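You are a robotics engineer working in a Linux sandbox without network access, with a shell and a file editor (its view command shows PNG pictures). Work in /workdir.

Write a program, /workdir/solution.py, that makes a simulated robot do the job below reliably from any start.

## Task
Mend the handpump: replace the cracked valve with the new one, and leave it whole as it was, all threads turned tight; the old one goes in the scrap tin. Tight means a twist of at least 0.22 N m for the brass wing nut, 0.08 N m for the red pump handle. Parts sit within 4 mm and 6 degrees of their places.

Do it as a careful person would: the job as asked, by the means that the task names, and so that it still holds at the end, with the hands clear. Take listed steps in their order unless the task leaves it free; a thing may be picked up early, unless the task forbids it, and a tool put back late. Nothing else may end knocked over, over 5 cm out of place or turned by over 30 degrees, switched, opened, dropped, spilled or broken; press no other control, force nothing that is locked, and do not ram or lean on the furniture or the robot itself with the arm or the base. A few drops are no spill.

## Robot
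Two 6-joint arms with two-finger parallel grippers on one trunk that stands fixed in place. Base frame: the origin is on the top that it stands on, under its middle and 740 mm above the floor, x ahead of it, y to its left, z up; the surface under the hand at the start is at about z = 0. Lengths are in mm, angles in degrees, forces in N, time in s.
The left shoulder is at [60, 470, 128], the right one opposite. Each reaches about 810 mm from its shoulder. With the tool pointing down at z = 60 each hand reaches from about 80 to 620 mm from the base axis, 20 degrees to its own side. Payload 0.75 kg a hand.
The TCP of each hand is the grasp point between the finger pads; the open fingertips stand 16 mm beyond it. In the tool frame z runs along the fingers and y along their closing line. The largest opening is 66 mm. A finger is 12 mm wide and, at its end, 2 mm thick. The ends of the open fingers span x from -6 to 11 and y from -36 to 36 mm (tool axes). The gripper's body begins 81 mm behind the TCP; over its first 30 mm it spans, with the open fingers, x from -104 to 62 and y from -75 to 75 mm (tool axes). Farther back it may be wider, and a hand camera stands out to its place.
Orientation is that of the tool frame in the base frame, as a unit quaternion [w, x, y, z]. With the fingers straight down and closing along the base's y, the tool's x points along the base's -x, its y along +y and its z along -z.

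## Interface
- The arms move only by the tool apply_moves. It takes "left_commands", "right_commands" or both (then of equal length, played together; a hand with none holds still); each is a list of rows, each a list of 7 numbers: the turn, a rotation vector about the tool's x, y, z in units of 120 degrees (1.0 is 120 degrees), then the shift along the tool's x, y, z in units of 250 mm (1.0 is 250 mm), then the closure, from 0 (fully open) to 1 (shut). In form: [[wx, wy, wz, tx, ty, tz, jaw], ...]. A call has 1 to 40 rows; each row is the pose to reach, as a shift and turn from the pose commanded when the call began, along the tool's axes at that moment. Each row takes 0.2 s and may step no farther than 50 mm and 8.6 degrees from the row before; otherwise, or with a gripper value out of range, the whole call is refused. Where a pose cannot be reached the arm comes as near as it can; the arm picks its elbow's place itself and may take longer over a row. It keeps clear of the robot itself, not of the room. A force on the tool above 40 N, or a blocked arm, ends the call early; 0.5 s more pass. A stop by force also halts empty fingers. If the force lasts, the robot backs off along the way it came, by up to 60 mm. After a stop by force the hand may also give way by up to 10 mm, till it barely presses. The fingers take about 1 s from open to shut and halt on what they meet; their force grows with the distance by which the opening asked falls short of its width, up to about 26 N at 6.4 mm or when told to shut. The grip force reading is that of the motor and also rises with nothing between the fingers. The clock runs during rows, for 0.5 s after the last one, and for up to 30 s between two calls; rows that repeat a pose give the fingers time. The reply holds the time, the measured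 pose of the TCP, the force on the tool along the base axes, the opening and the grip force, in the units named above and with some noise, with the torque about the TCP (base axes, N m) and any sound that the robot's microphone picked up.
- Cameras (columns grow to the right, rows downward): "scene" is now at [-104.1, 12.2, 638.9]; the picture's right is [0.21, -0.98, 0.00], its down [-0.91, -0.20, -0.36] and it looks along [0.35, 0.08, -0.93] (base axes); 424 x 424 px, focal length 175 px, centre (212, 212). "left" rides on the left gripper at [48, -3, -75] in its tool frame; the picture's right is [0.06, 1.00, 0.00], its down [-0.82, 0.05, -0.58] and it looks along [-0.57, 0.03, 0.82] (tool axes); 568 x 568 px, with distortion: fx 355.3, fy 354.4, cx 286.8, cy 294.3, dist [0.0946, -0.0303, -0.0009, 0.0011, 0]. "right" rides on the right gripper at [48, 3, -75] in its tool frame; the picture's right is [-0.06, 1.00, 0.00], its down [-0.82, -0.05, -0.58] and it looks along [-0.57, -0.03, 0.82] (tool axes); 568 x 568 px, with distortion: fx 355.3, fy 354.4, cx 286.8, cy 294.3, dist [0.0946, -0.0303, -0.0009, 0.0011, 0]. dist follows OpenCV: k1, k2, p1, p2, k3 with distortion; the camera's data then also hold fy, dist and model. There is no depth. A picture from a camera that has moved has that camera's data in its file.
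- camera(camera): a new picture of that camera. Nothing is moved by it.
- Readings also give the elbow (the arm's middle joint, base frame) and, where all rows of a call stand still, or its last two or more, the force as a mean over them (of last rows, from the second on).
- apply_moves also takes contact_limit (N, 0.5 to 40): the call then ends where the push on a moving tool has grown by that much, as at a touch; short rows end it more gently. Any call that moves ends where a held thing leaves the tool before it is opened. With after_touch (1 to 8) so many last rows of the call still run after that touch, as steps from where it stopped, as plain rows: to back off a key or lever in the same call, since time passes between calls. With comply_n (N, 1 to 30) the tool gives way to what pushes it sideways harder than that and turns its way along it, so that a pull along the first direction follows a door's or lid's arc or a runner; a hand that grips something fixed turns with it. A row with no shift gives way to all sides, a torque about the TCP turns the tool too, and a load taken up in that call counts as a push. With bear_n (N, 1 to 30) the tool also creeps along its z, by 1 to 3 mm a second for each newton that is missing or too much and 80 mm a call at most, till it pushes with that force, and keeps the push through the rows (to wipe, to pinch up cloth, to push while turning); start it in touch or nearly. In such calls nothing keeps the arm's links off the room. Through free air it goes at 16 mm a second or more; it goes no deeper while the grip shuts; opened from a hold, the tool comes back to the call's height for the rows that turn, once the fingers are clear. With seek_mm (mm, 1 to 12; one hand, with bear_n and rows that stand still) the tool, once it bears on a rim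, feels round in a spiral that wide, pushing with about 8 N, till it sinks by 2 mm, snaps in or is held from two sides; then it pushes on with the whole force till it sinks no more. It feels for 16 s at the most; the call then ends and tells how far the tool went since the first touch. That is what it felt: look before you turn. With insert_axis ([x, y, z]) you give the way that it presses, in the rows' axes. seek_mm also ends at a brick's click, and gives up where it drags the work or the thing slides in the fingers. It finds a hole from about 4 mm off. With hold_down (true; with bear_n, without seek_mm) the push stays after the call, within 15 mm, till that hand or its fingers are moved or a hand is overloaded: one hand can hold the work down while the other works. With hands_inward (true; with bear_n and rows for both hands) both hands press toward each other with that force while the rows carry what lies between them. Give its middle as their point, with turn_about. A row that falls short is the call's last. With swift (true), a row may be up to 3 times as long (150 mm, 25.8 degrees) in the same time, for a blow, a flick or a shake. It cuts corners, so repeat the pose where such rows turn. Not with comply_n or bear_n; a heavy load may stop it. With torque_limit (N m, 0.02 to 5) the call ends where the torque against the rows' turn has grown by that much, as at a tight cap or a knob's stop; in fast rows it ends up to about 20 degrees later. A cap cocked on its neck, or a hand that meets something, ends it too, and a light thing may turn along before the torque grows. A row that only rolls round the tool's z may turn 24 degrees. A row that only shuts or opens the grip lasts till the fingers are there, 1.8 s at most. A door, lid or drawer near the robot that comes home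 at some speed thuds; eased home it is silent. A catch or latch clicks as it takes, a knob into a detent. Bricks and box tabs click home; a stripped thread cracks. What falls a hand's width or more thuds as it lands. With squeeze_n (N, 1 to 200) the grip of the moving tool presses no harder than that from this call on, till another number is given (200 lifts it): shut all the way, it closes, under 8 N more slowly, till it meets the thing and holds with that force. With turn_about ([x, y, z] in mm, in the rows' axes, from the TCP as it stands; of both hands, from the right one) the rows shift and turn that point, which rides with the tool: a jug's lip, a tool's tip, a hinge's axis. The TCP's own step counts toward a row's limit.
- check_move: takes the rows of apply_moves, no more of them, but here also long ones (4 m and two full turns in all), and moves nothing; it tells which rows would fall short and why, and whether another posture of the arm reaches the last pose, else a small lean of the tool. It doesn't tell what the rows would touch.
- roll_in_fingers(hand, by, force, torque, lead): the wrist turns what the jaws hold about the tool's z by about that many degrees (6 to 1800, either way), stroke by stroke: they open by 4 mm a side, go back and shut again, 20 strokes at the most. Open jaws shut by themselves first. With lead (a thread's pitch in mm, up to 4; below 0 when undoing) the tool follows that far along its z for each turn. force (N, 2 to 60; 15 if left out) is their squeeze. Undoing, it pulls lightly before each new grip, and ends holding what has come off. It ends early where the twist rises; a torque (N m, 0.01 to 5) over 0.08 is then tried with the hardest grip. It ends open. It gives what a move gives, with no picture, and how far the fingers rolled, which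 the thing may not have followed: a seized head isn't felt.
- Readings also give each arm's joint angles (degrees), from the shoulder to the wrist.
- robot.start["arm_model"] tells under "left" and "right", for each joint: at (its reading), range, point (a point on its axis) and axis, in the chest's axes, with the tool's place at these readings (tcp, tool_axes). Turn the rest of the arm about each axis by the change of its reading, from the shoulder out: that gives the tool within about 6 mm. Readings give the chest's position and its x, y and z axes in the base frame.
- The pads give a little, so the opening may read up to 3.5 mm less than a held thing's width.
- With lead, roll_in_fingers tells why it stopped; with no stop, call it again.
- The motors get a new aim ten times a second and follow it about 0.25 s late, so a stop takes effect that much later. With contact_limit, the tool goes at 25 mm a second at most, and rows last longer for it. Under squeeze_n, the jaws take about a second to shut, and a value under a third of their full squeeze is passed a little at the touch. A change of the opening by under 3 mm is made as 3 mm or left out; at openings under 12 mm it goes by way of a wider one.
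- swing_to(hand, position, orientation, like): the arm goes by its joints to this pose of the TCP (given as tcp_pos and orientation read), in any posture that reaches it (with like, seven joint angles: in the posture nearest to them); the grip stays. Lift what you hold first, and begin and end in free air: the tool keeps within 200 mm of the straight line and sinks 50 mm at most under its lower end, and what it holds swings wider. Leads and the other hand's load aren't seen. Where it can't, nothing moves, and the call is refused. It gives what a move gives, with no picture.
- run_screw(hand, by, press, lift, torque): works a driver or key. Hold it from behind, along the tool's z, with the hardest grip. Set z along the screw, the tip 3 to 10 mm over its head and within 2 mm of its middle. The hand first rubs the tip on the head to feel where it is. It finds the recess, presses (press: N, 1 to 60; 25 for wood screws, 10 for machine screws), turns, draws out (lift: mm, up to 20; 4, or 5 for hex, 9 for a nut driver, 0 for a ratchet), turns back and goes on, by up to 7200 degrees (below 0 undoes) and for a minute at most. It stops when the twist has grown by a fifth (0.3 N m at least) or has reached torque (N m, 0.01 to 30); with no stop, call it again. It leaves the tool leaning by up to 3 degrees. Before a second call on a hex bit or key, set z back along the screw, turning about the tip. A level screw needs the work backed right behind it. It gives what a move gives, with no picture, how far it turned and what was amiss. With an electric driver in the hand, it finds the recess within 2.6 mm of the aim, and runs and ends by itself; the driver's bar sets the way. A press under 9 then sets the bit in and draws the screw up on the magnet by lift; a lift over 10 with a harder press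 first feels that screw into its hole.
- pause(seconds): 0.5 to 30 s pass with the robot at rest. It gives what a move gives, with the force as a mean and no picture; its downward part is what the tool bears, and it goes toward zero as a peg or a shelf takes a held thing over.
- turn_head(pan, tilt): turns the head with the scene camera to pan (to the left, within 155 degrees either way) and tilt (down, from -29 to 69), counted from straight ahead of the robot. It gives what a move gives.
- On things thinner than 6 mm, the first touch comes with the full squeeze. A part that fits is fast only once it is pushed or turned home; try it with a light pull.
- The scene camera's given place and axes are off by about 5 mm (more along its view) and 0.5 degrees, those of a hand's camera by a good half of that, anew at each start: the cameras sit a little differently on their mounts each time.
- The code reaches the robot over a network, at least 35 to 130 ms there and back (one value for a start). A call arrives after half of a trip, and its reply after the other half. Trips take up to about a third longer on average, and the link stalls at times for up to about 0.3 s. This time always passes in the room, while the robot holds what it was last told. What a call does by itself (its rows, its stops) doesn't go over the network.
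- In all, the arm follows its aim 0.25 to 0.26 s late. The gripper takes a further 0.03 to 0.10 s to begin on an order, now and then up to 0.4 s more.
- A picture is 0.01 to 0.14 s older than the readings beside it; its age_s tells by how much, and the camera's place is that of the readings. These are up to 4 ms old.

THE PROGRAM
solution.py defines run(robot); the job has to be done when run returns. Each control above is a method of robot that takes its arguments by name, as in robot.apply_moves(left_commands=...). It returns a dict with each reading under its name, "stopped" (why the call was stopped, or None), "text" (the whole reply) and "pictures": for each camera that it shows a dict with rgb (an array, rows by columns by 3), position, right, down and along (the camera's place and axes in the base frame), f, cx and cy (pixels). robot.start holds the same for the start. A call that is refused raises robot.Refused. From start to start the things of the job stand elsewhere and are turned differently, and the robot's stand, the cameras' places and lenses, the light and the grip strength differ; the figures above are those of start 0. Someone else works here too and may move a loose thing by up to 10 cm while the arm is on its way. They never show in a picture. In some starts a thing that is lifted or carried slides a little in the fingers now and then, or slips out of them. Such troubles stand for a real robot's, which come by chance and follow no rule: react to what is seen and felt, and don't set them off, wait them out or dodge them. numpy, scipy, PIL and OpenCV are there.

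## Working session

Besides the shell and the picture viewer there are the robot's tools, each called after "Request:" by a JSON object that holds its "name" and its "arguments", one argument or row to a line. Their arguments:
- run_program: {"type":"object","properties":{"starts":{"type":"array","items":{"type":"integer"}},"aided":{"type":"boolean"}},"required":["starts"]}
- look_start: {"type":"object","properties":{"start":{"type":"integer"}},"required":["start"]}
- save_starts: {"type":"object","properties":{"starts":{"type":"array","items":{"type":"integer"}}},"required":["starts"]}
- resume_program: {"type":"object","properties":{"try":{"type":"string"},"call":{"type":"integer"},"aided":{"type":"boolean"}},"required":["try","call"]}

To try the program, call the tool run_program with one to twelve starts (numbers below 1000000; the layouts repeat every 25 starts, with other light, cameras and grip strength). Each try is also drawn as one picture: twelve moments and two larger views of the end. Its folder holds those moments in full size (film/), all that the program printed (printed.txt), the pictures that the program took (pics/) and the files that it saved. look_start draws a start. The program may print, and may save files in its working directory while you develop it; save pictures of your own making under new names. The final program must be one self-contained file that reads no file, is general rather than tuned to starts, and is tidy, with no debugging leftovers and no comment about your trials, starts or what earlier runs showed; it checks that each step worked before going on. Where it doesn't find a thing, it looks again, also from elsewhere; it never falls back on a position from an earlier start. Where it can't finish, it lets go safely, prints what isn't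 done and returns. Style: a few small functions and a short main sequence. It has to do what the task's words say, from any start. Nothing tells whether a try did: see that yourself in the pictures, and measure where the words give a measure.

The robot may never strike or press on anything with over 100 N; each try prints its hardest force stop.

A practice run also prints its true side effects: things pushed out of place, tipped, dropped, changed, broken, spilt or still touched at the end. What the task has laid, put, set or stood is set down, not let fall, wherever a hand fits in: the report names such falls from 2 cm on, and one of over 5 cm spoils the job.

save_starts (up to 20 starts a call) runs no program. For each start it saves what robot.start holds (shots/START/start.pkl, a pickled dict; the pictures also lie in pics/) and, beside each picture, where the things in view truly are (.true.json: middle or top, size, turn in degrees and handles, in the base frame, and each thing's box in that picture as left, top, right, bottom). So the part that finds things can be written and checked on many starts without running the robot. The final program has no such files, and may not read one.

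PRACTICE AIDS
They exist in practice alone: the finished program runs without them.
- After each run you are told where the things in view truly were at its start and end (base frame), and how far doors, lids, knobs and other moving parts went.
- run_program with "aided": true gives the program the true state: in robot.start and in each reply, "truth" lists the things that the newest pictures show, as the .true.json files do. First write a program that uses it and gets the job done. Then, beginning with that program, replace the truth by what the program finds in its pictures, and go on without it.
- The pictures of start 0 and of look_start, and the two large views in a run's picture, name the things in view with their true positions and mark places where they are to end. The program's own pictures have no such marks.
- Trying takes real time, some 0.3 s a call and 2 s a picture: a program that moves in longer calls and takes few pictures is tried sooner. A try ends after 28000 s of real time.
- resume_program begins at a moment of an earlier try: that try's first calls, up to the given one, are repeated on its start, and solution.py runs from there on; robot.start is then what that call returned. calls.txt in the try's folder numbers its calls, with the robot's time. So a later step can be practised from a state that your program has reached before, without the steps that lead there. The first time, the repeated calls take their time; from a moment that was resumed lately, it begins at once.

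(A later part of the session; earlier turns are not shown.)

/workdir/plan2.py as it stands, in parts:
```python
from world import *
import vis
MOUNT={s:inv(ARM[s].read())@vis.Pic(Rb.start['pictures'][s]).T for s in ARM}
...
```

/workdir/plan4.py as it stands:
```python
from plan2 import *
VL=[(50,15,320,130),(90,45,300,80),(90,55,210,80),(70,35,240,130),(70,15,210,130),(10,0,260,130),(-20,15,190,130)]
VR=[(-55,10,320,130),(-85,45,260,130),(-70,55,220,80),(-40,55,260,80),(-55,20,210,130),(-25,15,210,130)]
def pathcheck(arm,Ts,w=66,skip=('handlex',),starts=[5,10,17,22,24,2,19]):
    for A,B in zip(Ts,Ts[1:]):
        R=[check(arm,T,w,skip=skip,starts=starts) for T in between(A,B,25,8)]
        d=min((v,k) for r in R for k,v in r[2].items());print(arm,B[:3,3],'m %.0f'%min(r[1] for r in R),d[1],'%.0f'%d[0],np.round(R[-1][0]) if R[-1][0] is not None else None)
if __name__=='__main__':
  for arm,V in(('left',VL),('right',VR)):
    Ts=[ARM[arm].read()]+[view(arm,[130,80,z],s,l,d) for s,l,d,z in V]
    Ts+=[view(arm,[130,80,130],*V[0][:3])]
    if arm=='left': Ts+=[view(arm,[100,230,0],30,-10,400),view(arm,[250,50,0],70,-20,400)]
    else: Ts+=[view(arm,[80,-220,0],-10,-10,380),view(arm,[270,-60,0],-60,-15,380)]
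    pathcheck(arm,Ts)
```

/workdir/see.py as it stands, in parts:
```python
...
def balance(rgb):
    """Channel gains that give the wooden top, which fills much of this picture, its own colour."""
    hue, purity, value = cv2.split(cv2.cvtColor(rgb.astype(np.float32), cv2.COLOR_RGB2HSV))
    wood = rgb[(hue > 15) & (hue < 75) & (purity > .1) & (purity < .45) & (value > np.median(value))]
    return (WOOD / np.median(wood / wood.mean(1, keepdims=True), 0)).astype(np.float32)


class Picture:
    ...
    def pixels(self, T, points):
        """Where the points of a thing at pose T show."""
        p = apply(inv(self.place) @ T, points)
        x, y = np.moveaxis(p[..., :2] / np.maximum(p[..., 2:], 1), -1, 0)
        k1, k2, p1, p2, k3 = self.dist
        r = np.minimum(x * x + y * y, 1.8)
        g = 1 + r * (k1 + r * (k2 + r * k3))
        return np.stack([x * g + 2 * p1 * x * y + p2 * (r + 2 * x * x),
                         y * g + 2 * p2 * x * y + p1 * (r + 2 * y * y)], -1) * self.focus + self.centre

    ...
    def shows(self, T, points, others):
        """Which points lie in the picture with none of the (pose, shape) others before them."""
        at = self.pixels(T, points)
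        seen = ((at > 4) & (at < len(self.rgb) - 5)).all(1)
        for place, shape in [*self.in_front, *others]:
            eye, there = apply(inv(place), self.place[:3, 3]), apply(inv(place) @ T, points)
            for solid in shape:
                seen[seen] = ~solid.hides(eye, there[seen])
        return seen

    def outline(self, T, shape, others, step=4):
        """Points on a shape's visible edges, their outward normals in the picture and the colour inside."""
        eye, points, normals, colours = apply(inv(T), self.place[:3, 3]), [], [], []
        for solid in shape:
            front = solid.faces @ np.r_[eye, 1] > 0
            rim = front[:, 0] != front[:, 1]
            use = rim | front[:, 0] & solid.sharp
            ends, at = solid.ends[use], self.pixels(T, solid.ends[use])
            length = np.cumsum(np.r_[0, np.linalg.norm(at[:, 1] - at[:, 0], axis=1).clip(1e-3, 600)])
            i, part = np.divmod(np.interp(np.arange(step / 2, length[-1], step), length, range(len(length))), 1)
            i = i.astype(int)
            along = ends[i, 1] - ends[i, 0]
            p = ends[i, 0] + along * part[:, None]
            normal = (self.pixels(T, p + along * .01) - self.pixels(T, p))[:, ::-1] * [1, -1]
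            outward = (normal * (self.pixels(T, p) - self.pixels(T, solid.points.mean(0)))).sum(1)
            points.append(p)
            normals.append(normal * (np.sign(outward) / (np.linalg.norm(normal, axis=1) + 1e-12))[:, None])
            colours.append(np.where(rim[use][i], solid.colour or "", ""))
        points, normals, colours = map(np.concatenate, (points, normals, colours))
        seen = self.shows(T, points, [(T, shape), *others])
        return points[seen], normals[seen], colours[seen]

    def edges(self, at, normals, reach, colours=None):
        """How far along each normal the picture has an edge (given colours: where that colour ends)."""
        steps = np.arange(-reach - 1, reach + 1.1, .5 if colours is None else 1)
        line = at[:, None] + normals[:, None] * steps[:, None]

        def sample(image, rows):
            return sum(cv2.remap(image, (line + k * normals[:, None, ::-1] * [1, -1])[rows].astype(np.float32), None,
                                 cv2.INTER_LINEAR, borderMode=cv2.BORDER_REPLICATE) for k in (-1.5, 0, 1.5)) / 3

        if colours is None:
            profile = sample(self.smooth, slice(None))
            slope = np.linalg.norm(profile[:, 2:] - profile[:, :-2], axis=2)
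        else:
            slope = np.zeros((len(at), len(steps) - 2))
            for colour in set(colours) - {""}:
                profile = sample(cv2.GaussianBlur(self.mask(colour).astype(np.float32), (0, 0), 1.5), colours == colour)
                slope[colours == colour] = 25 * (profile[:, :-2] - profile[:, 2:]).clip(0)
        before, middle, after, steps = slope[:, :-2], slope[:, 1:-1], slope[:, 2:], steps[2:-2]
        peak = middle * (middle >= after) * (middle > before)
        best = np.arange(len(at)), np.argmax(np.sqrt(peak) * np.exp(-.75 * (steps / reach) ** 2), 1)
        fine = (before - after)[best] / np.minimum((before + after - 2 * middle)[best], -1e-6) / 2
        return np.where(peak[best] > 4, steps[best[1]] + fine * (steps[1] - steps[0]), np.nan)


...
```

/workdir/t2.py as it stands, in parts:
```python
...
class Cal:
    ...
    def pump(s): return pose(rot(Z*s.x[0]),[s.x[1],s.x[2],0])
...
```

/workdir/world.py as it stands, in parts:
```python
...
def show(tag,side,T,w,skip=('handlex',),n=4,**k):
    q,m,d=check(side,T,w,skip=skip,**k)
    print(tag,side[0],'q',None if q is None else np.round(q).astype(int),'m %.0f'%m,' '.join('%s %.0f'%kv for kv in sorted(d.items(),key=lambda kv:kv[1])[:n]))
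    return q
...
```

View /workdir/v/a.png

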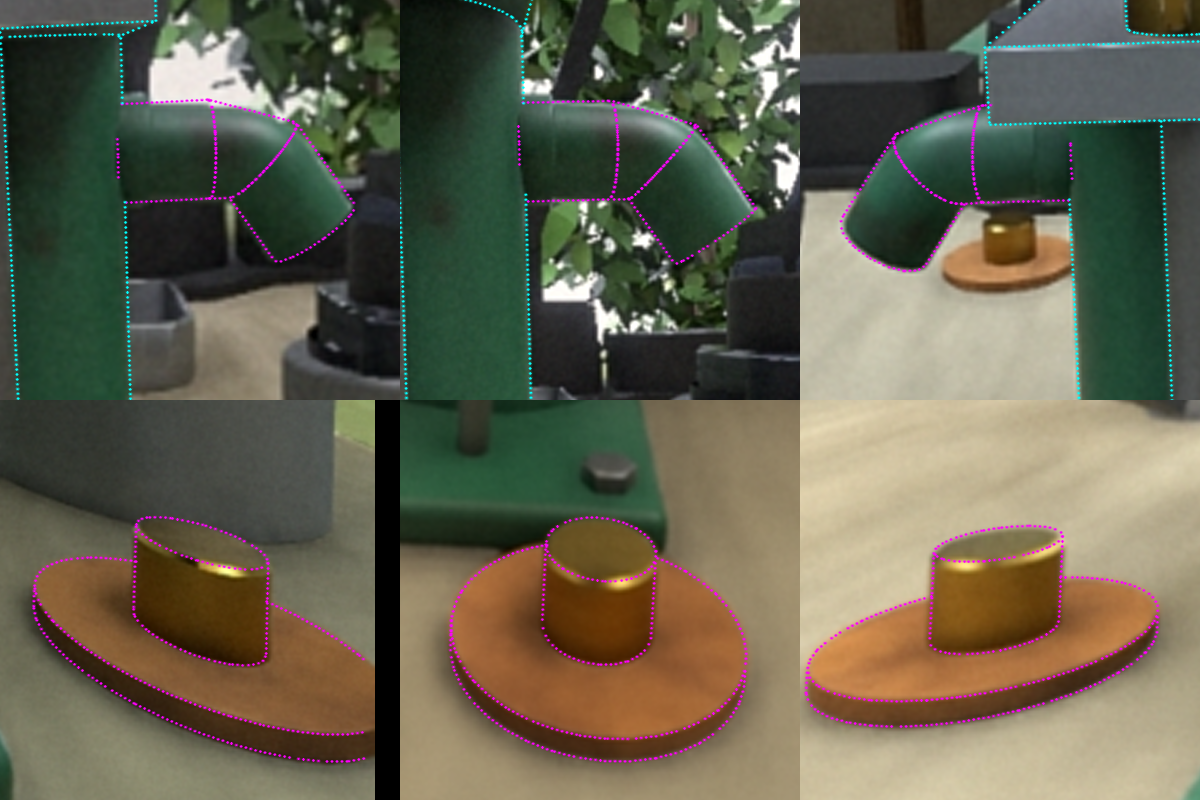

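```bash
cd /workdir && mkdir -p src && cat > src/a_geometry.py <<'E'
import cv2
import numpy as np
from scipy.spatial import ConvexHull

X, Y, Z = np.eye(3)
HOME = np.eye(4)


class Trouble(Exception):
    """A step that could not be done."""


# ---------------------------------------------------------------- geometry (mm, degrees)

def rot(v):
    return cv2.Rodrigues(np.radians(np.asarray(v, float)))[0]


def rotvec(R):
    if np.trace(R) > 2.9999:
        return np.degrees([R[2, 1] - R[1, 2], R[0, 2] - R[2, 0], R[1, 0] - R[0, 1]]) / 2
    return np.degrees(cv2.Rodrigues(np.ascontiguousarray(R))[0].ravel())


def pose(R=np.eye(3), p=(0, 0, 0)):
    T = np.eye(4)
    T[:3, :3], T[:3, 3] = R, p
    return T


def frame(axes, p):
    u, _, v = np.linalg.svd(np.transpose(axes))
    return pose(u @ v, p)


def upright(p, angle=0):
    return pose(rot(Z * angle), p)


def inv(T):
    return pose(T[:3, :3].T, -T[:3, :3].T @ T[:3, 3])


def apply(T, points):
    return np.asarray(points, float) @ T[:3, :3].T + T[:3, 3]


def nudge(x):
    """The pose of a rotation vector and a shift."""
    return pose(rot(x[:3]), x[3:])


def gap(A, B):
    """The nudge that takes pose A to pose B, in A's axes."""
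    D = inv(A) @ B
    return np.r_[rotvec(D[:3, :3]), D[:3, 3]]


def carry(T):
    """The matrix that takes a nudge of frame T into the axes that T is given in."""
    R = T[:3, :3]
    return np.block([[R, 0 * R], [np.radians(np.cross(T[:3, 3], R.T).T), R]])


def shift(T, d):
    return pose(p=d) @ T


def turn(T, angle, centre):
    """T turned about the vertical through centre."""
    R = rot(Z * angle)
    return pose(R, centre - R @ centre) @ T


def heading(angle):
    return rot(Z * angle) @ X


def yaw(T):
    return np.degrees(np.arctan2(-T[0, 1], T[1, 1]))


def tilt(T):
    return np.degrees(np.arccos(min(T[2, 2], 1)))


def wrap(angle, period=360):
    return (angle + period / 2) % period - period / 2


def between(A, B, mm, deg):
    g = gap(A, B)
    n = int(max(1, np.ceil(np.linalg.norm(g[3:]) / mm), np.ceil(np.linalg.norm(g[:3]) / deg)))
    return [A @ nudge(g * i / n) for i in range(1, n + 1)]


def tool(p, side, lean, pad=(0, 0, 0)):
    """Tool pose with its point pad at p, the wrist leaning toward the azimuth side."""
    return pose(rot(Z * side) @ rot(Y * lean) @ np.diag([1., -1, -1]), p) @ pose(p=np.negative(pad))


E
cat > src/b_shapes.py <<'E'
# ---------------------------------------------------------------- shapes

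class Solid:
    """A convex body: its faces, and its edges with the two faces that meet at each."""

    def __init__(self, points, colour=""):
        hull = ConvexHull(points)
        self.points, self.colour = hull.points[hull.vertices], colour
        self.planes = np.unique(hull.equations.round(4), axis=0)
        i, k = np.nonzero(hull.neighbors > np.arange(len(hull.neighbors))[:, None])
        faces = hull.equations[np.c_[i, hull.neighbors[i, k]]]
        ends = hull.points[hull.simplices[i[:, None], (k[:, None] + [1, 2]) % 3]]
        flatness = (faces[:, 0, :3] * faces[:, 1, :3]).sum(1)
        edge = flatness < .9999
        self.ends, self.faces, self.sharp = ends[edge], faces[edge], flatness[edge] < .5

    def hides(self, eye, points):
        height, rate = self.planes @ np.r_[eye, 1] + .3, (points - eye) @ self.planes[:, :3].T
        meet = -height / np.where(rate == 0, 1e-9, rate)
        enter, leave = np.where(rate < 0, meet, 0).max(1), np.where(rate < 0, 1, meet).min(1)
        return np.maximum(enter, 0) < np.minimum(leave, 1)


def ring(r, z, x=0, y=0, slant=0, n=40):
    return [[x, y, z] + rot(Y * slant) @ heading(360 * i / n) * r for i in range(n)]


def drum(r, low, high, colour="", y=0):
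    return Solid([p for z in (low, high) for p in ring(r, z, y=y, n=40 if r > 12 else 24)], colour)


def block(x, y, low, high, colour="", r=0.):
    """A box of half sizes x and y, its edges rounded by r."""
    ball = np.array([rot(Z * a) @ rot(-Y * b) @ X for a in (0, 30, 60, 90) for b in (0, 30, 60, 90)])
    corner = [x - r, y - r, (high - low) / 2 - r] + r * ball
    return Solid(np.vstack([corner * [i, j, k] for i in (-1, 1) for j in (-1, 1) for k in (-1, 1)])
                 + Z * (low + high) / 2, colour)


def placed(T, shape):
    return [Solid(apply(T, solid.points), solid.colour) for solid in shape]


def fingers(width):
    sections = ((18, (-3.5, 10.5), (-.5, 4)), (-48, (-26, 26), (4, 27)))
    return [Solid([[x, s * (width / 2 + y), z] for z, xs, ys in sections for x in xs for y in ys]) for s in (-1, 1)]


# Each part has its origin under its middle. The pump's frame has the studs along y and x away from the robot.
STUD, STUD_TOP, PLATE_TOP, PITCH = 60, 156.5, 147, 1.25
BASE = [block(43.75, 84, 0, 10.7, "green", 2.5), Solid(ring(39.7, 10.7) + ring(36.9, 40.5), "green"),
        drum(4, 10.7, STUD_TOP, y=STUD), drum(4, 10.7, STUD_TOP, y=-STUD)]
BENDS = [ring(10.6, z, x, slant=a, n=16) for x, z, a in
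         ((-27, 75.2, 90), (-47.6, 75.2, 90), (-59.2, 72.3, 47), (-70.6, 56, 34))]
BARREL = [drum(29, 0, 100, "green")] + [Solid(a + b, "green") for a, b in zip(BENDS, BENDS[1:])]
PLATE = [block(29, 75, 0, 12)]
PISTON = [drum(23, 0, 16), drum(5, 16, 150), drum(9, 150, 163, "red"), block(9, 36, 162.5, 177, "red", 4)]
WING = (8.5, 1.3), (12.3, 1.3), (19.5, 12.3), (19.6, 20.3), (17.4, 22.5), (13.3, 21.9), (8.5, 11.7)
NUT = [drum(9, 0, 12, "brass")] + [Solid([[s * r, y, z] for r, z in WING for y in (-1.7, 1.7)], "brass") for s in (-1, 1)]
VALVE = [drum(28, 0, 4, "brass"), drum(10.5, 4, 20.4, "brass")]
BARREL_SEAT, PLATE_SEAT, PISTON_SEAT = (upright(Z * z) for z in (35, 135, 51))
SHELL = BASE + placed(BARREL_SEAT, BARREL[:1]) + placed(PLATE_SEAT, PLATE)
PUMP = SHELL + placed(PISTON_SEAT, PISTON[1:]) + [drum(9, PLATE_TOP, PLATE_TOP + 12, "brass", y) for y in (STUD, -STUD)]


E
cat > src/c_pictures.py <<'E'
# ---------------------------------------------------------------- pictures

HUES = {"green": (135, 42, .2), "red": (0, 12, .45), "brass": (34, 21, .5), "wood": (39, 14, .15)}


def balance(rgb):
    """Channel gains that give the wooden top, which fills much of this picture, its own colour."""
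    hue, purity, value = cv2.split(cv2.cvtColor(rgb.astype(np.float32), cv2.COLOR_RGB2HSV))
    wood = rgb[(hue > 15) & (hue < 75) & (purity > .1) & (purity < .45) & (value > np.median(value))]
    return np.float32([1.12, 1.01, .8] / np.median(wood / wood.mean(1, keepdims=True), 0))


class Picture:
    def __init__(self, data, place, in_front, gains):
        self.place, self.in_front = place, in_front
        self.focus, self.centre = np.array([data["f"], data["fy"]]), np.array([data["cx"], data["cy"]])
        self.dist = np.array(data["dist"], float)
        self.smooth = cv2.GaussianBlur(data["rgb"].astype(np.float32) * gains, (0, 0), .7)
        hue, purity, _ = cv2.split(cv2.cvtColor(self.smooth + 3, cv2.COLOR_RGB2HSV))
        self.masks = {name: cv2.GaussianBlur(np.float32((np.abs(wrap(hue - h)) < spread) & (purity > least)), (0, 0), 1.5)
                      for name, (h, spread, least) in HUES.items()}

    def pixels(self, T, points):
        """Where the points of a thing at pose T show."""
        p = apply(inv(self.place) @ T, points)
        x, y = np.moveaxis(p[..., :2] / np.maximum(p[..., 2:], 1), -1, 0)
        k1, k2, p1, p2, k3 = self.dist
        r = np.minimum(x * x + y * y, 1.8)
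        g = 1 + r * (k1 + r * (k2 + r * k3))
        return np.stack([x * g + 2 * p1 * x * y + p2 * (r + 2 * x * x),
                         y * g + 2 * p2 * x * y + p1 * (r + 2 * y * y)], -1) * self.focus + self.centre

    def blobs(self, colour, height, least, most):
        """Where patches of a colour lie if they are at this height; least and most bound their area in mm²."""
        _, _, stats, middles = cv2.connectedComponentsWithStats(np.uint8(self.masks[colour] > .5))
        K = np.array([[self.focus[0], 0, self.centre[0]], [0, self.focus[1], self.centre[1]], [0, 0, 1]])
        rays = np.c_[cv2.undistortPoints(middles[:, None], K, self.dist)[:, 0], np.ones(len(middles))] @ self.place[:3, :3].T
        depth = (height - self.place[2, 3]) / rays[:, 2]
        area = stats[:, 4] * (depth / self.focus[0]) ** 2
        return [self.place[:3, 3] + rays[i] * depth[i] for i in np.argsort(-area)
                if i and 0 < depth[i] < 800 and least < area[i] < most]

    def cover(self, T, shape):
        """How much of a shape at pose T lies on its own colours, from 0 to 1."""
        return np.mean([cv2.remap(self.masks[s.colour], np.float32([self.pixels(T, .75 * s.points + .25 * s.points.mean(0))]),
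                                  None, cv2.INTER_LINEAR).mean() for s in shape if s.colour])

    def shows(self, T, points, others=()):
        """Which points lie in the picture with none of the (pose, shape) others before them."""
        at = self.pixels(T, points)
        seen = ((at > 4) & (at < len(self.smooth) - 5)).all(1)
        for place, shape in [*self.in_front, *others]:
            eye, there = apply(inv(place), self.place[:3, 3]), apply(inv(place) @ T, points)
            for solid in shape:
                seen[seen] = ~solid.hides(eye, there[seen])
        return seen

    def outline(self, T, shape, others, step=4):
        """Points on a shape's visible edges, their outward normals in the picture and the colour inside."""
        eye, points, normals, colours = apply(inv(T), self.place[:3, 3]), [], [], []
        for solid in shape:
            front = solid.faces @ np.r_[eye, 1] > 0
            rim = front[:, 0] != front[:, 1]
            use = rim | front[:, 0] & solid.sharp
            ends, at = solid.ends[use], self.pixels(T, solid.ends[use])
            length = np.cumsum(np.r_[0, np.linalg.norm(at[:, 1] - at[:, 0], axis=1).clip(1e-3, 600)])
            i, part = np.divmod(np.interp(np.arange(step / 2, length[-1], step), length, range(len(length))), 1)
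            i = i.astype(int)
            along = ends[i, 1] - ends[i, 0]
            p = ends[i, 0] + along * part[:, None]
            normal = (self.pixels(T, p + along * .01) - self.pixels(T, p))[:, ::-1] * [1, -1]
            outward = (normal * (self.pixels(T, p) - self.pixels(T, solid.points.mean(0)))).sum(1)
            points.append(p)
            normals.append(normal * (np.sign(outward) / (np.linalg.norm(normal, axis=1) + 1e-12))[:, None])
            colours.append(np.where(rim[use][i], solid.colour, ""))
        points, normals, colours = map(np.concatenate, (points, normals, colours))
        seen = self.shows(T, points, [(T, shape), *others])
        return points[seen], normals[seen], colours[seen]

    def edges(self, at, normals, reach, colours=None):
        """How far along each normal the picture has an edge (given colours: where that colour ends)."""
        steps = np.arange(-reach - 1, reach + 1.1, .5 if colours is None else 1)
        line = at[:, None] + normals[:, None] * steps[:, None]

        def sample(image, rows):
            return sum(cv2.remap(image, np.float32(line + k * normals[:, None, ::-1] * [1, -1])[rows], None,
                                 cv2.INTER_LINEAR, borderMode=cv2.BORDER_REPLICATE) for k in (-1.5, 0, 1.5)) / 3

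        if colours is None:
            profile = sample(self.smooth, slice(None))
            slope = np.linalg.norm(profile[:, 2:] - profile[:, :-2], axis=2)
        else:
            slope = np.zeros((len(at), len(steps) - 2))
            for colour in set(colours) - {""}:
                profile = sample(self.masks[colour], colours == colour)
                slope[colours == colour] = 25 * (profile[:, :-2] - profile[:, 2:]).clip(0)
        before, middle, after, steps = slope[:, :-2], slope[:, 1:-1], slope[:, 2:], steps[2:-2]
        peak = middle * (middle >= after) * (middle > before)
        best = np.arange(len(at)), np.argmax(np.sqrt(peak) * np.exp(-.75 * (steps / reach) ** 2), 1)
        fine = (before - after)[best] / np.minimum((before + after - 2 * middle)[best], -1e-6) / 2
        return np.where(peak[best] > 4, steps[best[1]] + fine * (steps[1] - steps[0]), np.nan)

    def fit(self, T, shape, doubt, others=(), rough=()):
        """Lay a shape on its edges, starting at pose T, which may be off by doubt (a nudge or its covariance).

        Gives the pose, the share of the shape's edges that were found, and how firmly they fix each nudge."""
        start, prior = T, np.linalg.inv(doubt if np.ndim(doubt) == 2 else np.diag(np.square(doubt)))
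        for i, reach in enumerate([*rough, 6, 4, 3, 2, 2]):
            points, normals, colours = self.outline(T, shape, others)
            if len(points) < 10:
                return start, 0, prior
            at, step = self.pixels(T, points), np.zeros(6)
            miss = np.nan_to_num(self.edges(at, normals, reach, colours if i < len(rough) else None), nan=1e3)
            J = np.stack([((self.pixels(T @ nudge(e), points) - at) * normals).sum(1) * 1e3 for e in np.eye(6) * 1e-3], 1)
            for k in range(6):
                weight = 1 / (1 + ((miss - J @ step) / (reach / min(k + 1, 4))) ** 2) ** 2 / (2 + reach ** 2 / 4)
                firm = J.T @ (J * weight[:, None])
                step = np.linalg.solve(firm + prior, J.T @ (weight * miss) - prior @ gap(start, T))
            T = T @ nudge(step)
        return T, (np.abs(miss - J @ step) < 1).sum() / max(len(miss), 30), firm

    def spot(self, guesses, shape, doubt, others=(), rough=(20, 12, 8)):
        """The best fit that starts from one of the guesses that lie best on the shape's colours."""
        best = sorted(guesses, key=lambda T: -self.cover(T, shape))[:3] if len(guesses) > 3 else guesses
        return max((self.fit(T, shape, doubt, others, r) for T in best for r in ((), rough)),
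                   key=lambda found: found[1], default=(HOME, 0, None))


E
cat > src/d_arm.py <<'E'
# ---------------------------------------------------------------- the arm

class Arm:
    """One arm, in the pump's frame. Its readings are off, so it learns their error from pictures of the pump."""

    JOINTS = [0, 1, 3, 4, 5, 6]
    DOUBT = np.array([[.01, .3, .3, 2.3, 1.5, 2],        # joint offsets
                      [.001, .03, .08, .25, .25, .001],  # joint flex for each N m
                      [.25, .25, .25, 2.5, 2.5, 2.5],    # the camera on its mount
                      [.3, .3, 10, 30, 30, 1.5]])        # the pump on the top

    def __init__(self, robot, name):
        self.robot, self.name, self.reply = robot, name, robot.start
        model, camera = robot.start["arm_model"][name], robot.start["pictures"][name]
        chest = np.array(robot.start["chest position"])
        self.at, self.point, self.axis = (np.array(model[k], float)[self.JOINTS] for k in ("at", "point", "axis"))
        self.point += chest
        self.axis /= np.linalg.norm(self.axis, axis=1)[:, None]
        self.rest = frame(model["tool_axes"], model["tcp"] + chest)
        self.mount = inv(self.read()) @ frame([camera[k] for k in ("right", "down", "along")], camera["position"])
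        self.pump, self.error, self.sightings, self.gains = HOME, np.zeros((4, 6)), [], None
        self.covariance = np.diag(self.DOUBT.ravel() ** 2)
        self.command, self.jaw, self.sag, self.way = self.read(), 0., np.zeros(6), np.zeros(6)

    def get(self, reading):
        return self.reply[f"{self.name}_{reading}"]

    def read(self):
        w, *v = self.get("orientation")
        angle = 2 * np.degrees(np.arctan2(np.linalg.norm(v), w))
        return pose(rot(np.array(v) / np.linalg.norm(v) * angle), self.get("tcp_pos"))

    def joints(self):
        return self.solve(self.read(), np.array(self.get("joint angles"))[self.JOINTS])

    def chain(self, q):
        """Each joint's axis and place, and the tool's pose, in the base frame."""
        T, axes, points = HOME, [], []
        for point, axis, angle in zip(self.point, self.axis, q - self.at):
            R = rot(axis * angle)
            T = T @ pose(R, point - R @ point)
            axes.append(T[:3, :3] @ axis)
            points.append(apply(T, point))
        return np.array(axes), np.array(points), T @ self.rest

    def solve(self, goal, q):
        for _ in range(40):
            axes, points, T = self.chain(q)
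            miss = np.r_[3 * rotvec(goal[:3, :3] @ T[:3, :3].T), goal[:3, 3] - T[:3, 3]]
            if np.abs(miss).max() < .01:
                break
            J = np.c_[3 * axes, np.radians(np.cross(axes, T[:3, 3] - points))].T
            step = np.linalg.solve(J.T @ J + 1e-3 * np.eye(6), J.T @ miss)
            q = q + step / max(1, np.abs(step).max() / 20)
        return q

    def weight(self, q):
        """Rough torque of the arm's own weight on each joint, N m."""
        axes, points, T = self.chain(q)
        masses = (.8, points[1:3].mean(0), 1), (.7, points[3], 2), (.3, points[4], 4), (.8, apply(T, [-10, 0, -110]), 5)
        return sum((np.cross(c - points, -9.81e-3 * m * Z) * axes).sum(1) * (np.arange(6) <= j) for m, c, j in masses)

    def bend(self, q):
        return self.error[0] + self.error[1] * self.weight(q)

    def origin(self):
        return self.pump @ nudge(self.error[3])

    def here(self):
        q = self.joints()
        return inv(self.origin()) @ self.chain(q + self.bend(q))[2]

    def aim(self, goal, q):
        """Joint readings at which the tool truly stands at goal."""
        true = self.solve(self.origin() @ goal, q)
        return true - self.bend(true - self.bend(true))

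    def camera(self, q):
        """The camera's pose at joint readings q, and how each error moves what it sees."""
        axes, points, T = self.chain(q + self.bend(q))
        place = inv(self.origin()) @ T @ self.mount @ nudge(self.error[2])
        twists = carry(inv(self.origin())) @ np.c_[axes, np.radians(np.cross(points, axes))].T
        return place, np.c_[twists, twists * self.weight(q), carry(place), -np.eye(6)]

    def picture(self):
        data = self.robot.camera(camera=self.name)["pictures"][self.name]
        if self.gains is None:
            self.gains = balance(data["rgb"])
        return Picture(data, self.camera(self.joints())[0], [(self.here(), fingers(self.get("grip_width")))], self.gains)

    def learn(self, picture, shape, others=()):
        """Correct the arm's error by a picture, just taken, of pump parts that are in their places."""
        q, middle = self.joints(), carry(upright(Z * 110))
        picture.place, J = self.camera(q)
        doubt = J @ self.covariance @ J.T + middle @ np.diag([.1, .1, .1, 1, 1, 1]) @ middle.T
        T, share, firm = picture.spot([HOME], shape, doubt, others, (45, 30, 20, 12, 8))
        note("learn", self.name, share, gap(upright(Z * 110), T @ upright(Z * 110)))  # dev
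        if share < .65:
            return False
        noise = np.linalg.inv(firm + 1e-6 * np.eye(6)) + middle @ np.diag([.01, .01, .01, .04, .04, .04]) @ middle.T
        self.sightings.append((q, inv(picture.place) @ T, np.linalg.inv(noise)))
        for _ in range(3):
            H = np.diag(self.DOUBT.ravel() ** -2)
            slope = H @ self.error.ravel()
            for readings, seen, trust in self.sightings:
                place, J = self.camera(readings)
                H, slope = H + J.T @ trust @ J, slope + J.T @ trust @ gap(HOME, place @ seen)
            self.error = self.error - np.linalg.solve(H, slope).reshape(4, 6)
        self.covariance = np.linalg.inv(H)
        picture.place, picture.in_front = self.camera(q)[0], [(self.here(), picture.in_front[0][1])]
        return True

    def send(self, poses, **options):
        """Command these poses, one a row; tells why the call ended early, if it did."""
        for i in range(0, len(poses), 40):
            part = poses[i:i + 40]
            rows = [[*map(float, gap(self.command, T) / np.repeat([120, 250], 3)), self.jaw] for T in part]
            self.reply = self.robot.apply_moves(**{self.name + "_commands": rows}, **options)
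            self.command = part[-1]
            why = self.reply["stopped"] or next((key for key in self.reply if "out of reach" in key), None)
            if why:
                note("STOP", why, self.reply["text"])  # dev
                self.command = self.chain(self.joints() + self.sag)[2]
                return why

    def follow(self, path, mm=35, deg=8, **options):
        """Go through the true poses of path, leading each joint by its sag and its friction."""
        q, poses = self.joints(), [self.command]
        for T in path:
            last, q = q, self.aim(T, q)
            self.way = np.where(np.abs(q - last) > .06, np.sign(q - last), self.way)
            friction = np.array([.3, .09 * max(self.weight(q)[1], 2), .45, .2, .12, .3])
            poses += between(poses[-1], self.chain(q + self.sag + self.way * friction)[2], mm, deg)
        return self.send(poses[1:], **options)

    def move(self, *goals, mm=30, deg=7, **options):
        path = [self.here()]
        for goal in goals:
            path += between(path[-1], goal, mm, deg)
        return self.follow(path[1:], **options)

    def settle(self, goal, within=1.3, tries=5):
        """Learn the sag here, in free air, till the tool stands at goal."""
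        for i in range(tries):
            q = self.joints()
            self.sag = np.clip(self.sag + (self.aim(goal, q) - q) * (.6 if i else .9), -4, 4)
            if np.linalg.norm(gap(goal, self.here()).reshape(2, 3), axis=1).max() < within:
                break
            self.follow([goal])

    def grip(self, width, **options):
        self.jaw = float(np.clip(1 - width / 66, 0, 1))
        self.send([self.command], **options)
        return self.get("grip_width")

    def view(self, target, side, lean, distance):
        """The tool pose at which the camera has target in the middle of its picture."""
        return tool(target, side, lean, apply(self.mount, Z * distance))

    def look(self, *view):
        self.move(self.view(*view))
        return self.picture()


E
cat > src/z_dev.py <<'E'
# ---------------------------------------------------------------- dev harness
import pickle,time,traceback
np.set_printoptions(precision=2,suppress=True,linewidth=200)
LOG=[None];NOW={'t':0,'n':0,'truth':[],'pic':0}
def note(*a):
    if LOG[0] is None: LOG[0]=open('log.txt','w')
    print('%6.1f c%d'%(NOW['t'],NOW['n']),*[('%.2f'%x if isinstance(x,float) else x) for x in a],file=LOG[0],flush=True)
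def tru(name,near=None):
    c=[t for t in NOW['truth'] if name in t['name']]
    if not c: return None
    pos=lambda t:np.array(t.get('centre') or t['top'])-[130,80,0]
    t=min(c,key=lambda t:np.linalg.norm(pos(t)[:2]-np.array(near)[:2])) if near is not None else c[0]
    return 'TRUE[%s %s yaw %s tilt %s z %s]'%(name,pos(t).astype(int).tolist(),t.get('yaw'),t.get('tilt'),t.get('foot_top_z'))
def P(T): return '(%s yaw %.1f tilt %.1f)'%(T[:3,3].round(1),yaw(T),tilt(T))
def S(A):
    T=A.here();z=-T[:3,2]
    return 'p%s side %.0f lean %.0f F%s M%s w%s/%s'%(T[:3,3].round(1),np.degrees(np.arctan2(z[1],z[0])),np.degrees(np.arccos(z[2])),A.get('force'),A.get('torque'),A.get('grip_width'),A.get('gripper_force'))
class Proxy:
    def __init__(s,robot): s.r=robot;s.start=robot.start;s.Refused=robot.Refused
    def __getattr__(s,name):
        def call(**k):
            r=getattr(s.r,name)(**k);NOW['n']+=1;NOW['t']=r.get('t',NOW['t']);NOW['truth']=r.get('truth') or NOW['truth']
            for key in r:
                if 'sound' in key or 'heard' in key: note('SOUND',key,r[key])
            if name=='camera': NOW['data']=r['pictures'][k['camera']]
            return r
        return call
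_picture=Arm.picture
def picture(s):
    p=_picture(s);NOW['pic']+=1
    d=dict(data=NOW['data'],place=p.place,tool=s.here(),width=s.get('grip_width'),gains=s.gains,truth=NOW['truth'],q=s.joints(),name=s.name)
    pickle.dump(d,open('p%03d.pkl'%NOW['pic'],'wb'));note('PIC',NOW['pic'],s.name);return p
Arm.picture=picture
_follow=Arm.follow;PATHS=[]
def follow(s,path,*a,**k):
    r=_follow(s,path,*a,**k);PATHS.append((s.name,NOW['n'],s.get('grip_width'),np.array(path),s.here(),s.joints(),s.get('force')));return r
Arm.follow=follow
def checkpoint(tag,*state):
    note('CHECKPOINT',tag);R=[a.robot for a in state if isinstance(a,Arm)]
    for a in state:
        if isinstance(a,Arm): a.robot=None
    pickle.dump((NOW['n'],state),open('ck_%s.pk'%tag,'wb'))
    for a in state:
        if isinstance(a,Arm): a.robot=R[0]
_run=run
def run(robot):
    t0=time.time()
    try: _run(Proxy(robot))
    except Exception: note(traceback.format_exc());print(traceback.format_exc()[-300:])
    pickle.dump(PATHS,open('paths.pk','wb'));note('END real',time.time()-t0);print('t',NOW['t'])
E
cat > build.py <<'E'
import sys,glob
final='final' in sys.argv
files=sorted(glob.glob('/workdir/src/[a-y]_*.py'))
text=''.join(open(f).read() for f in files)
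if final: text='\n'.join(l for l in text.split('\n') if not l.endswith('# dev')).rstrip()+'\n'
else:
    for x in sys.argv[1:]: text+='\n'+open('/workdir/'+x).read()
    text+='\n'+open('/workdir/src/z_dev.py').read()
open('/workdir/solution.py','w').write(text)
if not final: open('/workdir/prog.py','w').write(text)
compile(text,'solution.py','exec');print(len(text.split('\n')),'lines')
E
cat > src/e_survey.py <<'E'
# ---------------------------------------------------------------- getting to know the pump

# Views of the pump: side, lean, distance and the height looked at.
VIEWS = {"left": [(50, 15, 320, 130), (90, 45, 300, 80), (90, 55, 210, 80), (70, 35, 240, 130), (70, 15, 210, 130),
                  (10, 0, 260, 130), (-20, 15, 190, 130)],
         "right": [(-55, 10, 320, 130), (-85, 45, 260, 130), (-70, 55, 220, 80), (-40, 55, 260, 80),
                   (-55, 20, 210, 130), (-25, 15, 210, 130)]}


def find_pump(arm):
    """Look over the middle of the top for the red handle on its green body; gives the pump's pose in the base frame."""
    for target in ([160, 60, 130], [200, 140, 130], [200, -40, 130], [300, 60, 130]):
        picture = arm.look(target, 50, 10, 380)
        guesses = [upright(p * [1, 1, 0], a) for p in picture.blobs("red", 220, 400, 4000) for a in range(-90, 90, 10)]
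        T, share, _ = picture.spot(guesses, PUMP, [3, 3, 10, 15, 15, 15], rough=(45, 30, 20, 12, 8))
        note("find_pump", len(guesses), share, P(T))  # dev
        if share > .65:
            return upright(T[:3, 3] * [1, 1, 0], wrap(yaw(T), 180))
    raise Trouble("the pump was not found")


def calibrate(arm, pump):
    arm.pump = pump
    seen = sum(arm.learn(arm.look(Z * height, *view), PUMP) for *view, height in VIEWS[arm.name])
    note("calibrated", arm.name, seen, arm.error.ravel())  # dev
    if seen < 4:
        raise Trouble(f"the {arm.name} hand cannot see the pump well enough")


E
cat > dv.py <<'E'
# offline helpers
from prog import *
import prog,pickle,glob,os
prog.LOG[0]=open('/dev/null','w')
def load(f):
    d=pickle.load(open(f,'rb'));p=Picture(d['data'],d['place'],[(d['tool'],fingers(d['width']))],d['gains']);p.rgb=d['data']['rgb'];p.d=d;p.tag=f.split('/')[-2][4:]+' '+f[-7:-4];return p
def pic(run,start,n): return load('/workdir/runs/%03d_start%d/p%03d.pkl'%(run,start,n))
def draw(p,items=(),k=1.,flip=True,crop=None,text=None):
    im=cv2.resize(p.rgb[:,:,::-1],None,fx=k,fy=k,interpolation=cv2.INTER_CUBIC if k>1 else cv2.INTER_AREA)
    for n,(T,shape) in enumerate(items):
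        Q,_,_=p.outline(T,shape,[it for j,it in enumerate(items) if j!=n],step=5/k)
        for u in p.pixels(T,Q): cv2.circle(im,tuple((((u+.5)*k-.5)*16).astype(int)),12,[(255,0,255),(255,255,0),(0,255,255)][n%3],-1,cv2.LINE_AA,4)
    if crop is not None:
        c,h=crop;c=(np.array(c)*k).astype(int);h=int(round(h*k));im=cv2.copyMakeBorder(im,h,h,h,h,0);c=c.clip(0,len(im)-2*h);im=im[c[1]:c[1]+2*h,c[0]:c[0]+2*h]
    im=np.ascontiguousarray(im[::-1,::-1] if flip else im);cv2.putText(im,p.tag if text is None else text,(4,16),0,.5,(0,255,255),1);return im
def zoom(p,point,mm,items=(),size=320,text=None):
    d=np.linalg.norm(p.place[:3,3]-point);k=size/(mm*355/d);return draw(p,items,k,crop=(p.pixels(HOME,[point])[0],size/2/k),text=text)
def grid(ims,cols,out='/workdir/v/a.png'):
    ims=list(ims);h=max(i.shape[0] for i in ims);w=max(i.shape[1] for i in ims)
    ims=[cv2.copyMakeBorder(i,0,h-i.shape[0],0,w-i.shape[1],0) for i in ims]
    while len(ims)%cols: ims.append(ims[0]*0)
    cv2.imwrite(out,np.vstack([np.hstack(ims[i:i+cols]) for i in range(0,len(ims),cols)]))
if __name__=='__main__':
    import sys
    a=sys.argv[1:];k=float(a[0]);cols=int(a[1]);run=int(a[2]);ims=[]
    for x in a[3:]:
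        if ':' in x: s,x=x.split(':')
        lo,_,hi=x.partition('-');ims+=[draw(pic(run,int(s),n),k=k) for n in range(int(lo),int(hi or lo)+1)]
    grid(ims,cols)
E
cp old/core17.py core.py; sed -i 's/^import vis$/from core import */; s/vis.Pic(Rb.start\[.pictures.\]\[s\]).T/(lambda p:pose(np.c_[p["right"],p["down"],p["along"]],p["position"]))(Rb.start["pictures"][s])/' plan2.py
cat > t7.py <<'E'
from plan4 import *
Ts=[ARM['left'].read()]+[view('left',t,50,10,380) for t in ([160, 60, 130], [200, 140, 130], [200, -40, 130], [300, 60, 130])]+[view('left',[130,80,130],*VL[0][:3])]
pathcheck('left',Ts)
for lean in (35,45,55,65,75):
    for z in (221,330):
        show(f'handle lean{lean} z{z}','left',at([130,80,z],90,lean,(3,0,4)),40,skip=('handlex','handle','rod'))
E
python3 t7.py
```

```text
left [286.1 227.1 332.1] m 12 leaf17 54 [ 41.  -3.  73.  11. 109. -86.]
left [326.1 307.1 332.1] m 15 leaf17 50 [  25.   -5.   76.   10.  111. -101.]
left [326.1 127.1 332.1] m 9 leaf22 50 [ 48.  21.  40.  11. 117. -77.]
left [426.1 227.1 332.1] m 2 leaf22 50 [ 29.  28.  29.  12. 124. -94.]
left [238.9 223.4 274.6] m 9 leaf17 14 [ 44. -12.  95.  15.  95. -84.]
handle lean35 z221 l q [ 76 -13 112  11  48 -19] m 0 plate 61 barrel 73 mast 74 studs 76
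handle lean35 z330 l q [ 76 -13  90   9  69 -15] m 0 mast 74 table 93 leaf24 156 plate 170
handle lean45 z221 l q [ 74 -18 120  19  35 -27] m 2 plate 62 barrel 74 studs 76 mast 88
handle lean45 z330 l q [ 74 -18 100  13  55 -19] m 2 mast 88 table 93 leaf24 156 plate 171
handle lean55 z221 l q [ 73 -21 128  38  23 -45] m 3 plate 63 studs 69 barrel 75 table 93
handle lean55 z330 l q [ 73 -23 109  21  42 -26] m 3 table 93 mast 95 leaf17 155 studs 171
handle lean65 z221 l q [ 71 -22 135  80  17 -88] m 5 studs 54 plate 57 barrel 76 table 93
handle lean65 z330 l q [ 71 -27 117  35  30 -40] m 5 table 93 mast 95 leaf17 147 studs 156
handle lean75 z221 l q [  70  -21  142  126   24 -134] m 6 studs 38 plate 40 barrel 76 leaf17 88
handle lean75 z330 l q [ 70 -29 125  65  21 -69] m 6 table 93 mast 95 studs 139 leaf17 140
```

```bash
cd /workdir && cat > src/f_nuts.py <<'E'
# ---------------------------------------------------------------- the wing nuts

# For each hand: its stud, the sides between which it can turn a nut, and the side from which it spins one.
STUDS = {"left": (Y * STUD, (-10, 95), 65), "right": (-Y * STUD, (-76, 10), -65)}


def nut_hold(nut, side, by_tips):
    if by_tips:
        return tool(nut[:3, 3] + Z * 15.5, side, 45, (3, 0, 8))
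    return tool(nut[:3, 3] + Z * 9, side, 45, (3.5, 0, 11))


def see_nut(arm, nut):
    """Measure how high the nut stands on its stud and where its wings point."""
    picture = arm.picture()
    guesses = [upright(nut[:3, 3] + Z * up, yaw(nut) + a) for a in range(-90, 90, 10) for up in (-2, 0, 2)]
    T, share, _ = picture.spot(guesses, NUT, [.5, .5, 15, .7, .7, 3], [(HOME, SHELL[-1:])])
    note("see_nut", share, P(T), tru("nut", nut[:3, 3]))  # dev
    return upright([*nut[:2, 3], T[2, 3]], yaw(T))


def take_hold(arm, nut, way):
    """Grip the nut so that it can be turned as far as may be (way 1 undoes it); gives the path of that turn."""
    first, last = STUDS[arm.name][1][::way]
    side = first + way * max((way * (yaw(nut) - first) + 12) % 90 - 12, 0)
    by_tips = round((yaw(nut) - side) / 90) % 2
    hold = nut_hold(nut, side, by_tips)
    arm.move(shift(hold, Z * 8), hold, mm=10)
    arm.settle(hold)
    width = arm.grip(0)
    note("hold", side, by_tips, S(arm), gap(hold, arm.here()))  # dev
    return [shift(turn(hold, a, nut[:3, 3]), Z * PITCH * a / 360) for a in np.linspace(0, last - side, 16)]


def let_go(arm, nut, side):
    arm.grip(60)
    arm.move(shift(arm.here(), Z * 12), shift(nut_hold(nut, side, 0), Z * 20))


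def spin(arm, nut, turns):
    """Run a loose nut along its stud with the tip of the shut fingers, going round and round."""
    side, start = STUDS[arm.name][2], yaw(nut) + 90

    def tip(a, up=0):
        return tool(nut[:3, 3] + 15.5 * heading(start + a) + Z * (17 + up + PITCH * a / 360), side, 38, (3.5, 0, 16))

    arm.move(tip(0, 18))
    arm.grip(0)
    arm.settle(tip(0, 18))
    angles = np.linspace(0, 360 * turns + np.sign(turns) * 70, int(abs(turns) * 12) + 4)
    arm.follow([tip(0, 9)] + [tip(a) for a in angles])
    note("spun", S(arm), gap(tip(angles[-1]), arm.here()))  # dev
    arm.move(tip(angles[-1], 20))
    return shift(turn(nut, 360 * turns, nut[:3, 3]), Z * PITCH * turns)


def comes_off(arm, held):
    """Pull lightly on a gripped nut."""
    before = arm.here()[2, 3]
    arm.move(shift(held, Z * 5), mm=2.5)
    note("pull", arm.here()[2, 3] - before, S(arm))  # dev
    return arm.here()[2, 3] - before > 2


E
cat > x1.py <<'E'
def nut_trial(arm):
    stud,(lo,hi),sp=STUDS[arm.name]
    nut=upright(stud+Z*PLATE_TOP,90)
    arm.move(shift(nut_hold(nut,lo,0),Z*80),shift(nut_hold(nut,lo,0),Z*20));arm.grip(60)
    nut=see_nut(arm,nut)
    path=take_hold(arm,nut,1);arm.follow(path);note('turned',S(arm));let_go(arm,nut,sp)
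    nut=see_nut(arm,nut)
    for n in (2,4):
        nut=spin(arm,nut,n);let_go(arm,nut,sp);nut=see_nut(arm,nut)
    for i in range(12):
        let_go(arm,nut,lo);nut=see_nut(arm,nut)
        path=take_hold(arm,nut,1);arm.follow(path);note('turned',S(arm),tru('nut',stud))
        if comes_off(arm,path[-1]): break
        arm.move(path[-1]);nut=turn(nut,90,stud)
    else: return
    note('FREE',tru('nut',stud))
    hover=shift(path[-1],Z*8);arm.move(hover);arm.settle(hover)
    p=arm.picture();g=[upright(stud+Z*(STUD_TOP+8+u),a) for a in range(0,180,10) for u in(-2,0,2)]
    T,share,_=p.spot(g,NUT,[5,5,15,2,2,3]);note('inhand',share,P(T),tru('nut',stud))
    held=inv(arm.here())@T
    goal=upright(stud+Z*(STUD_TOP+3),yaw(T))@inv(held);arm.move(goal,mm=3);arm.settle(goal,.7,8)
    note('hover',P(arm.here()@held),tru('nut',stud))
    p=arm.picture();T,share,_=p.spot([arm.here()@held],NUT,[5,5,15,2,2,3]);note('inhand',share,P(T),tru('nut',stud))
    arm.move(shift(goal,-Z*6),mm=2);note('down',P(arm.here()@held),S(arm),tru('nut',stud))
    arm.picture()
    for a in range(1,4):
        arm.follow([shift(turn(goal,-(hi-lo)/3*(a-1+k/5),stud),-Z*7) for k in range(1,6)]);note('on',P(arm.here()@held),S(arm),tru('nut',stud))
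    arm.picture()
    end=arm.here()
    if comes_off(arm,end): note('NOT ON',tru('nut',stud));arm.picture();return
    arm.move(end);let_go(arm,nut,hi);nut=see_nut(arm,shift(nut,-Z*.5))
    for i in range(2):
        path=take_hold(arm,nut,-1);arm.follow(path);note('turned',S(arm),tru('nut',stud));let_go(arm,nut,hi);nut=see_nut(arm,nut)
    nut=spin(arm,nut,-5);let_go(arm,nut,hi);nut=see_nut(arm,nut)
    for i in range(12):
        path=take_hold(arm,nut,-1);m0=arm.get('torque')[2];tight=False
        for k in range(0,15,2):
            arm.follow(path[k+1:k+3]);note('tighten',S(arm),gap(path[min(k+2,15)],arm.here()),tru('nut',stud))
            if arm.get('torque')[2]-m0>.4: tight=True;break
        arm.move(arm.here());let_go(arm,nut,hi);nut=see_nut(arm,nut)
        if tight: break
    arm.move(shift(arm.here(),Z*100))
def run(robot):
    left,right=Arm(robot,'left'),Arm(robot,'right')
    pump=find_pump(left)
    calibrate(left,pump);checkpoint('cal',left,right);nut_trial(left)
    left.move(tool([130,230,330],50,10))
    calibrate(right,pump);nut_trial(right)
E
python3 build.py x1.py && python3 - <<'E'
from dv import *
class R: start=pickle.load(open('shots/0/start.pkl','rb'))
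import time
A=Arm(R,'left');print(A.here(),A.mount)
d=pickle.load(open('runs/017_start3/000l_v.pkl','rb'));R.start=pickle.load(open('runs/017_start3/start.pk','rb'));A=Arm(R,'left')
prog.LOG[0]=__import__('sys').stdout
class Rob:
    def camera(s,camera): return {'pictures':{'left':d['pic']}}
A.robot=Rob();A.reply=d['last'];t0=time.time()
p=prog._picture(A)
guesses = [upright(x * [1, 1, 0], a) for x in p.blobs("red", 220, 400, 4000) for a in range(-90, 90, 10)]
T,share,_=p.spot(guesses,PUMP,[3,3,10,15,15,15],rough=(45,30,20,12,8));print(len(guesses),P(T),share,time.time()-t0)
A.pump=upright(T[:3, 3] * [1, 1, 0], wrap(yaw(T), 180))
for f in sorted(glob.glob('runs/017_start3/*l_v.pkl')):
    d=pickle.load(open(f,'rb'));A.reply=d['last'];A.learn(prog._picture(A),PUMP)
print(A.error,A.origin(),time.time()-t0)
E
```

```text
652 lines
[[ -1.     0.    -0.01 264.5 ]
 [  0.     1.     0.01 325.6 ]
 [  0.01   0.01  -1.   354.9 ]
 [  0.     0.     0.     1.  ]] [[  0.06  -0.82  -0.58  47.85]
 [  1.     0.05   0.03  -2.19]
 [  0.    -0.58   0.82 -75.26]
 [  0.     0.     0.     1.  ]]
18 ([107.2  70.4  22.3] yaw 1.9 tilt 5.3) 0.9369024856596558 0.3463144302368164
   0.0 c0 learn left 0.93 [-2.1   4.87 -0.09  9.4   4.04 21.84]
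   0.0 c0 learn left 0.82 [-0.17  0.52 -0.09 -0.98 -1.81 -1.81]
   0.0 c0 learn left 0.79 [ 0.09 -0.3   0.1   0.41 -0.1   0.63]
   0.0 c0 learn left 0.83 [0.02 0.06 0.04 0.4  0.05 0.99]
   0.0 c0 learn left 0.84 [ 0.18 -0.25  0.01 -0.55 -0.23 -0.42]
   0.0 c0 learn left 0.87 [ 0.01  0.03 -0.11 -0.17  0.61 -1.75]
   0.0 c0 learn left 0.85 [-0.01 -0.35  0.03 -0.02  0.52 -1.03]
[[ 0.    0.11  0.08 -4.85 -1.87 -1.23]
 [ 0.    0.   -0.02  0.01 -0.06  0.  ]
 [-0.27  0.09  0.06  2.51 -2.89  2.02]
 [-0.43  0.05 -0.33 40.07 12.64  0.13]] [[  1.    -0.03   0.   146.77]
 [  0.03   1.     0.01  84.37]
 [ -0.    -0.01   1.     0.13]
 [  0.     0.     0.     1.  ]] 1.3783698081970215
```

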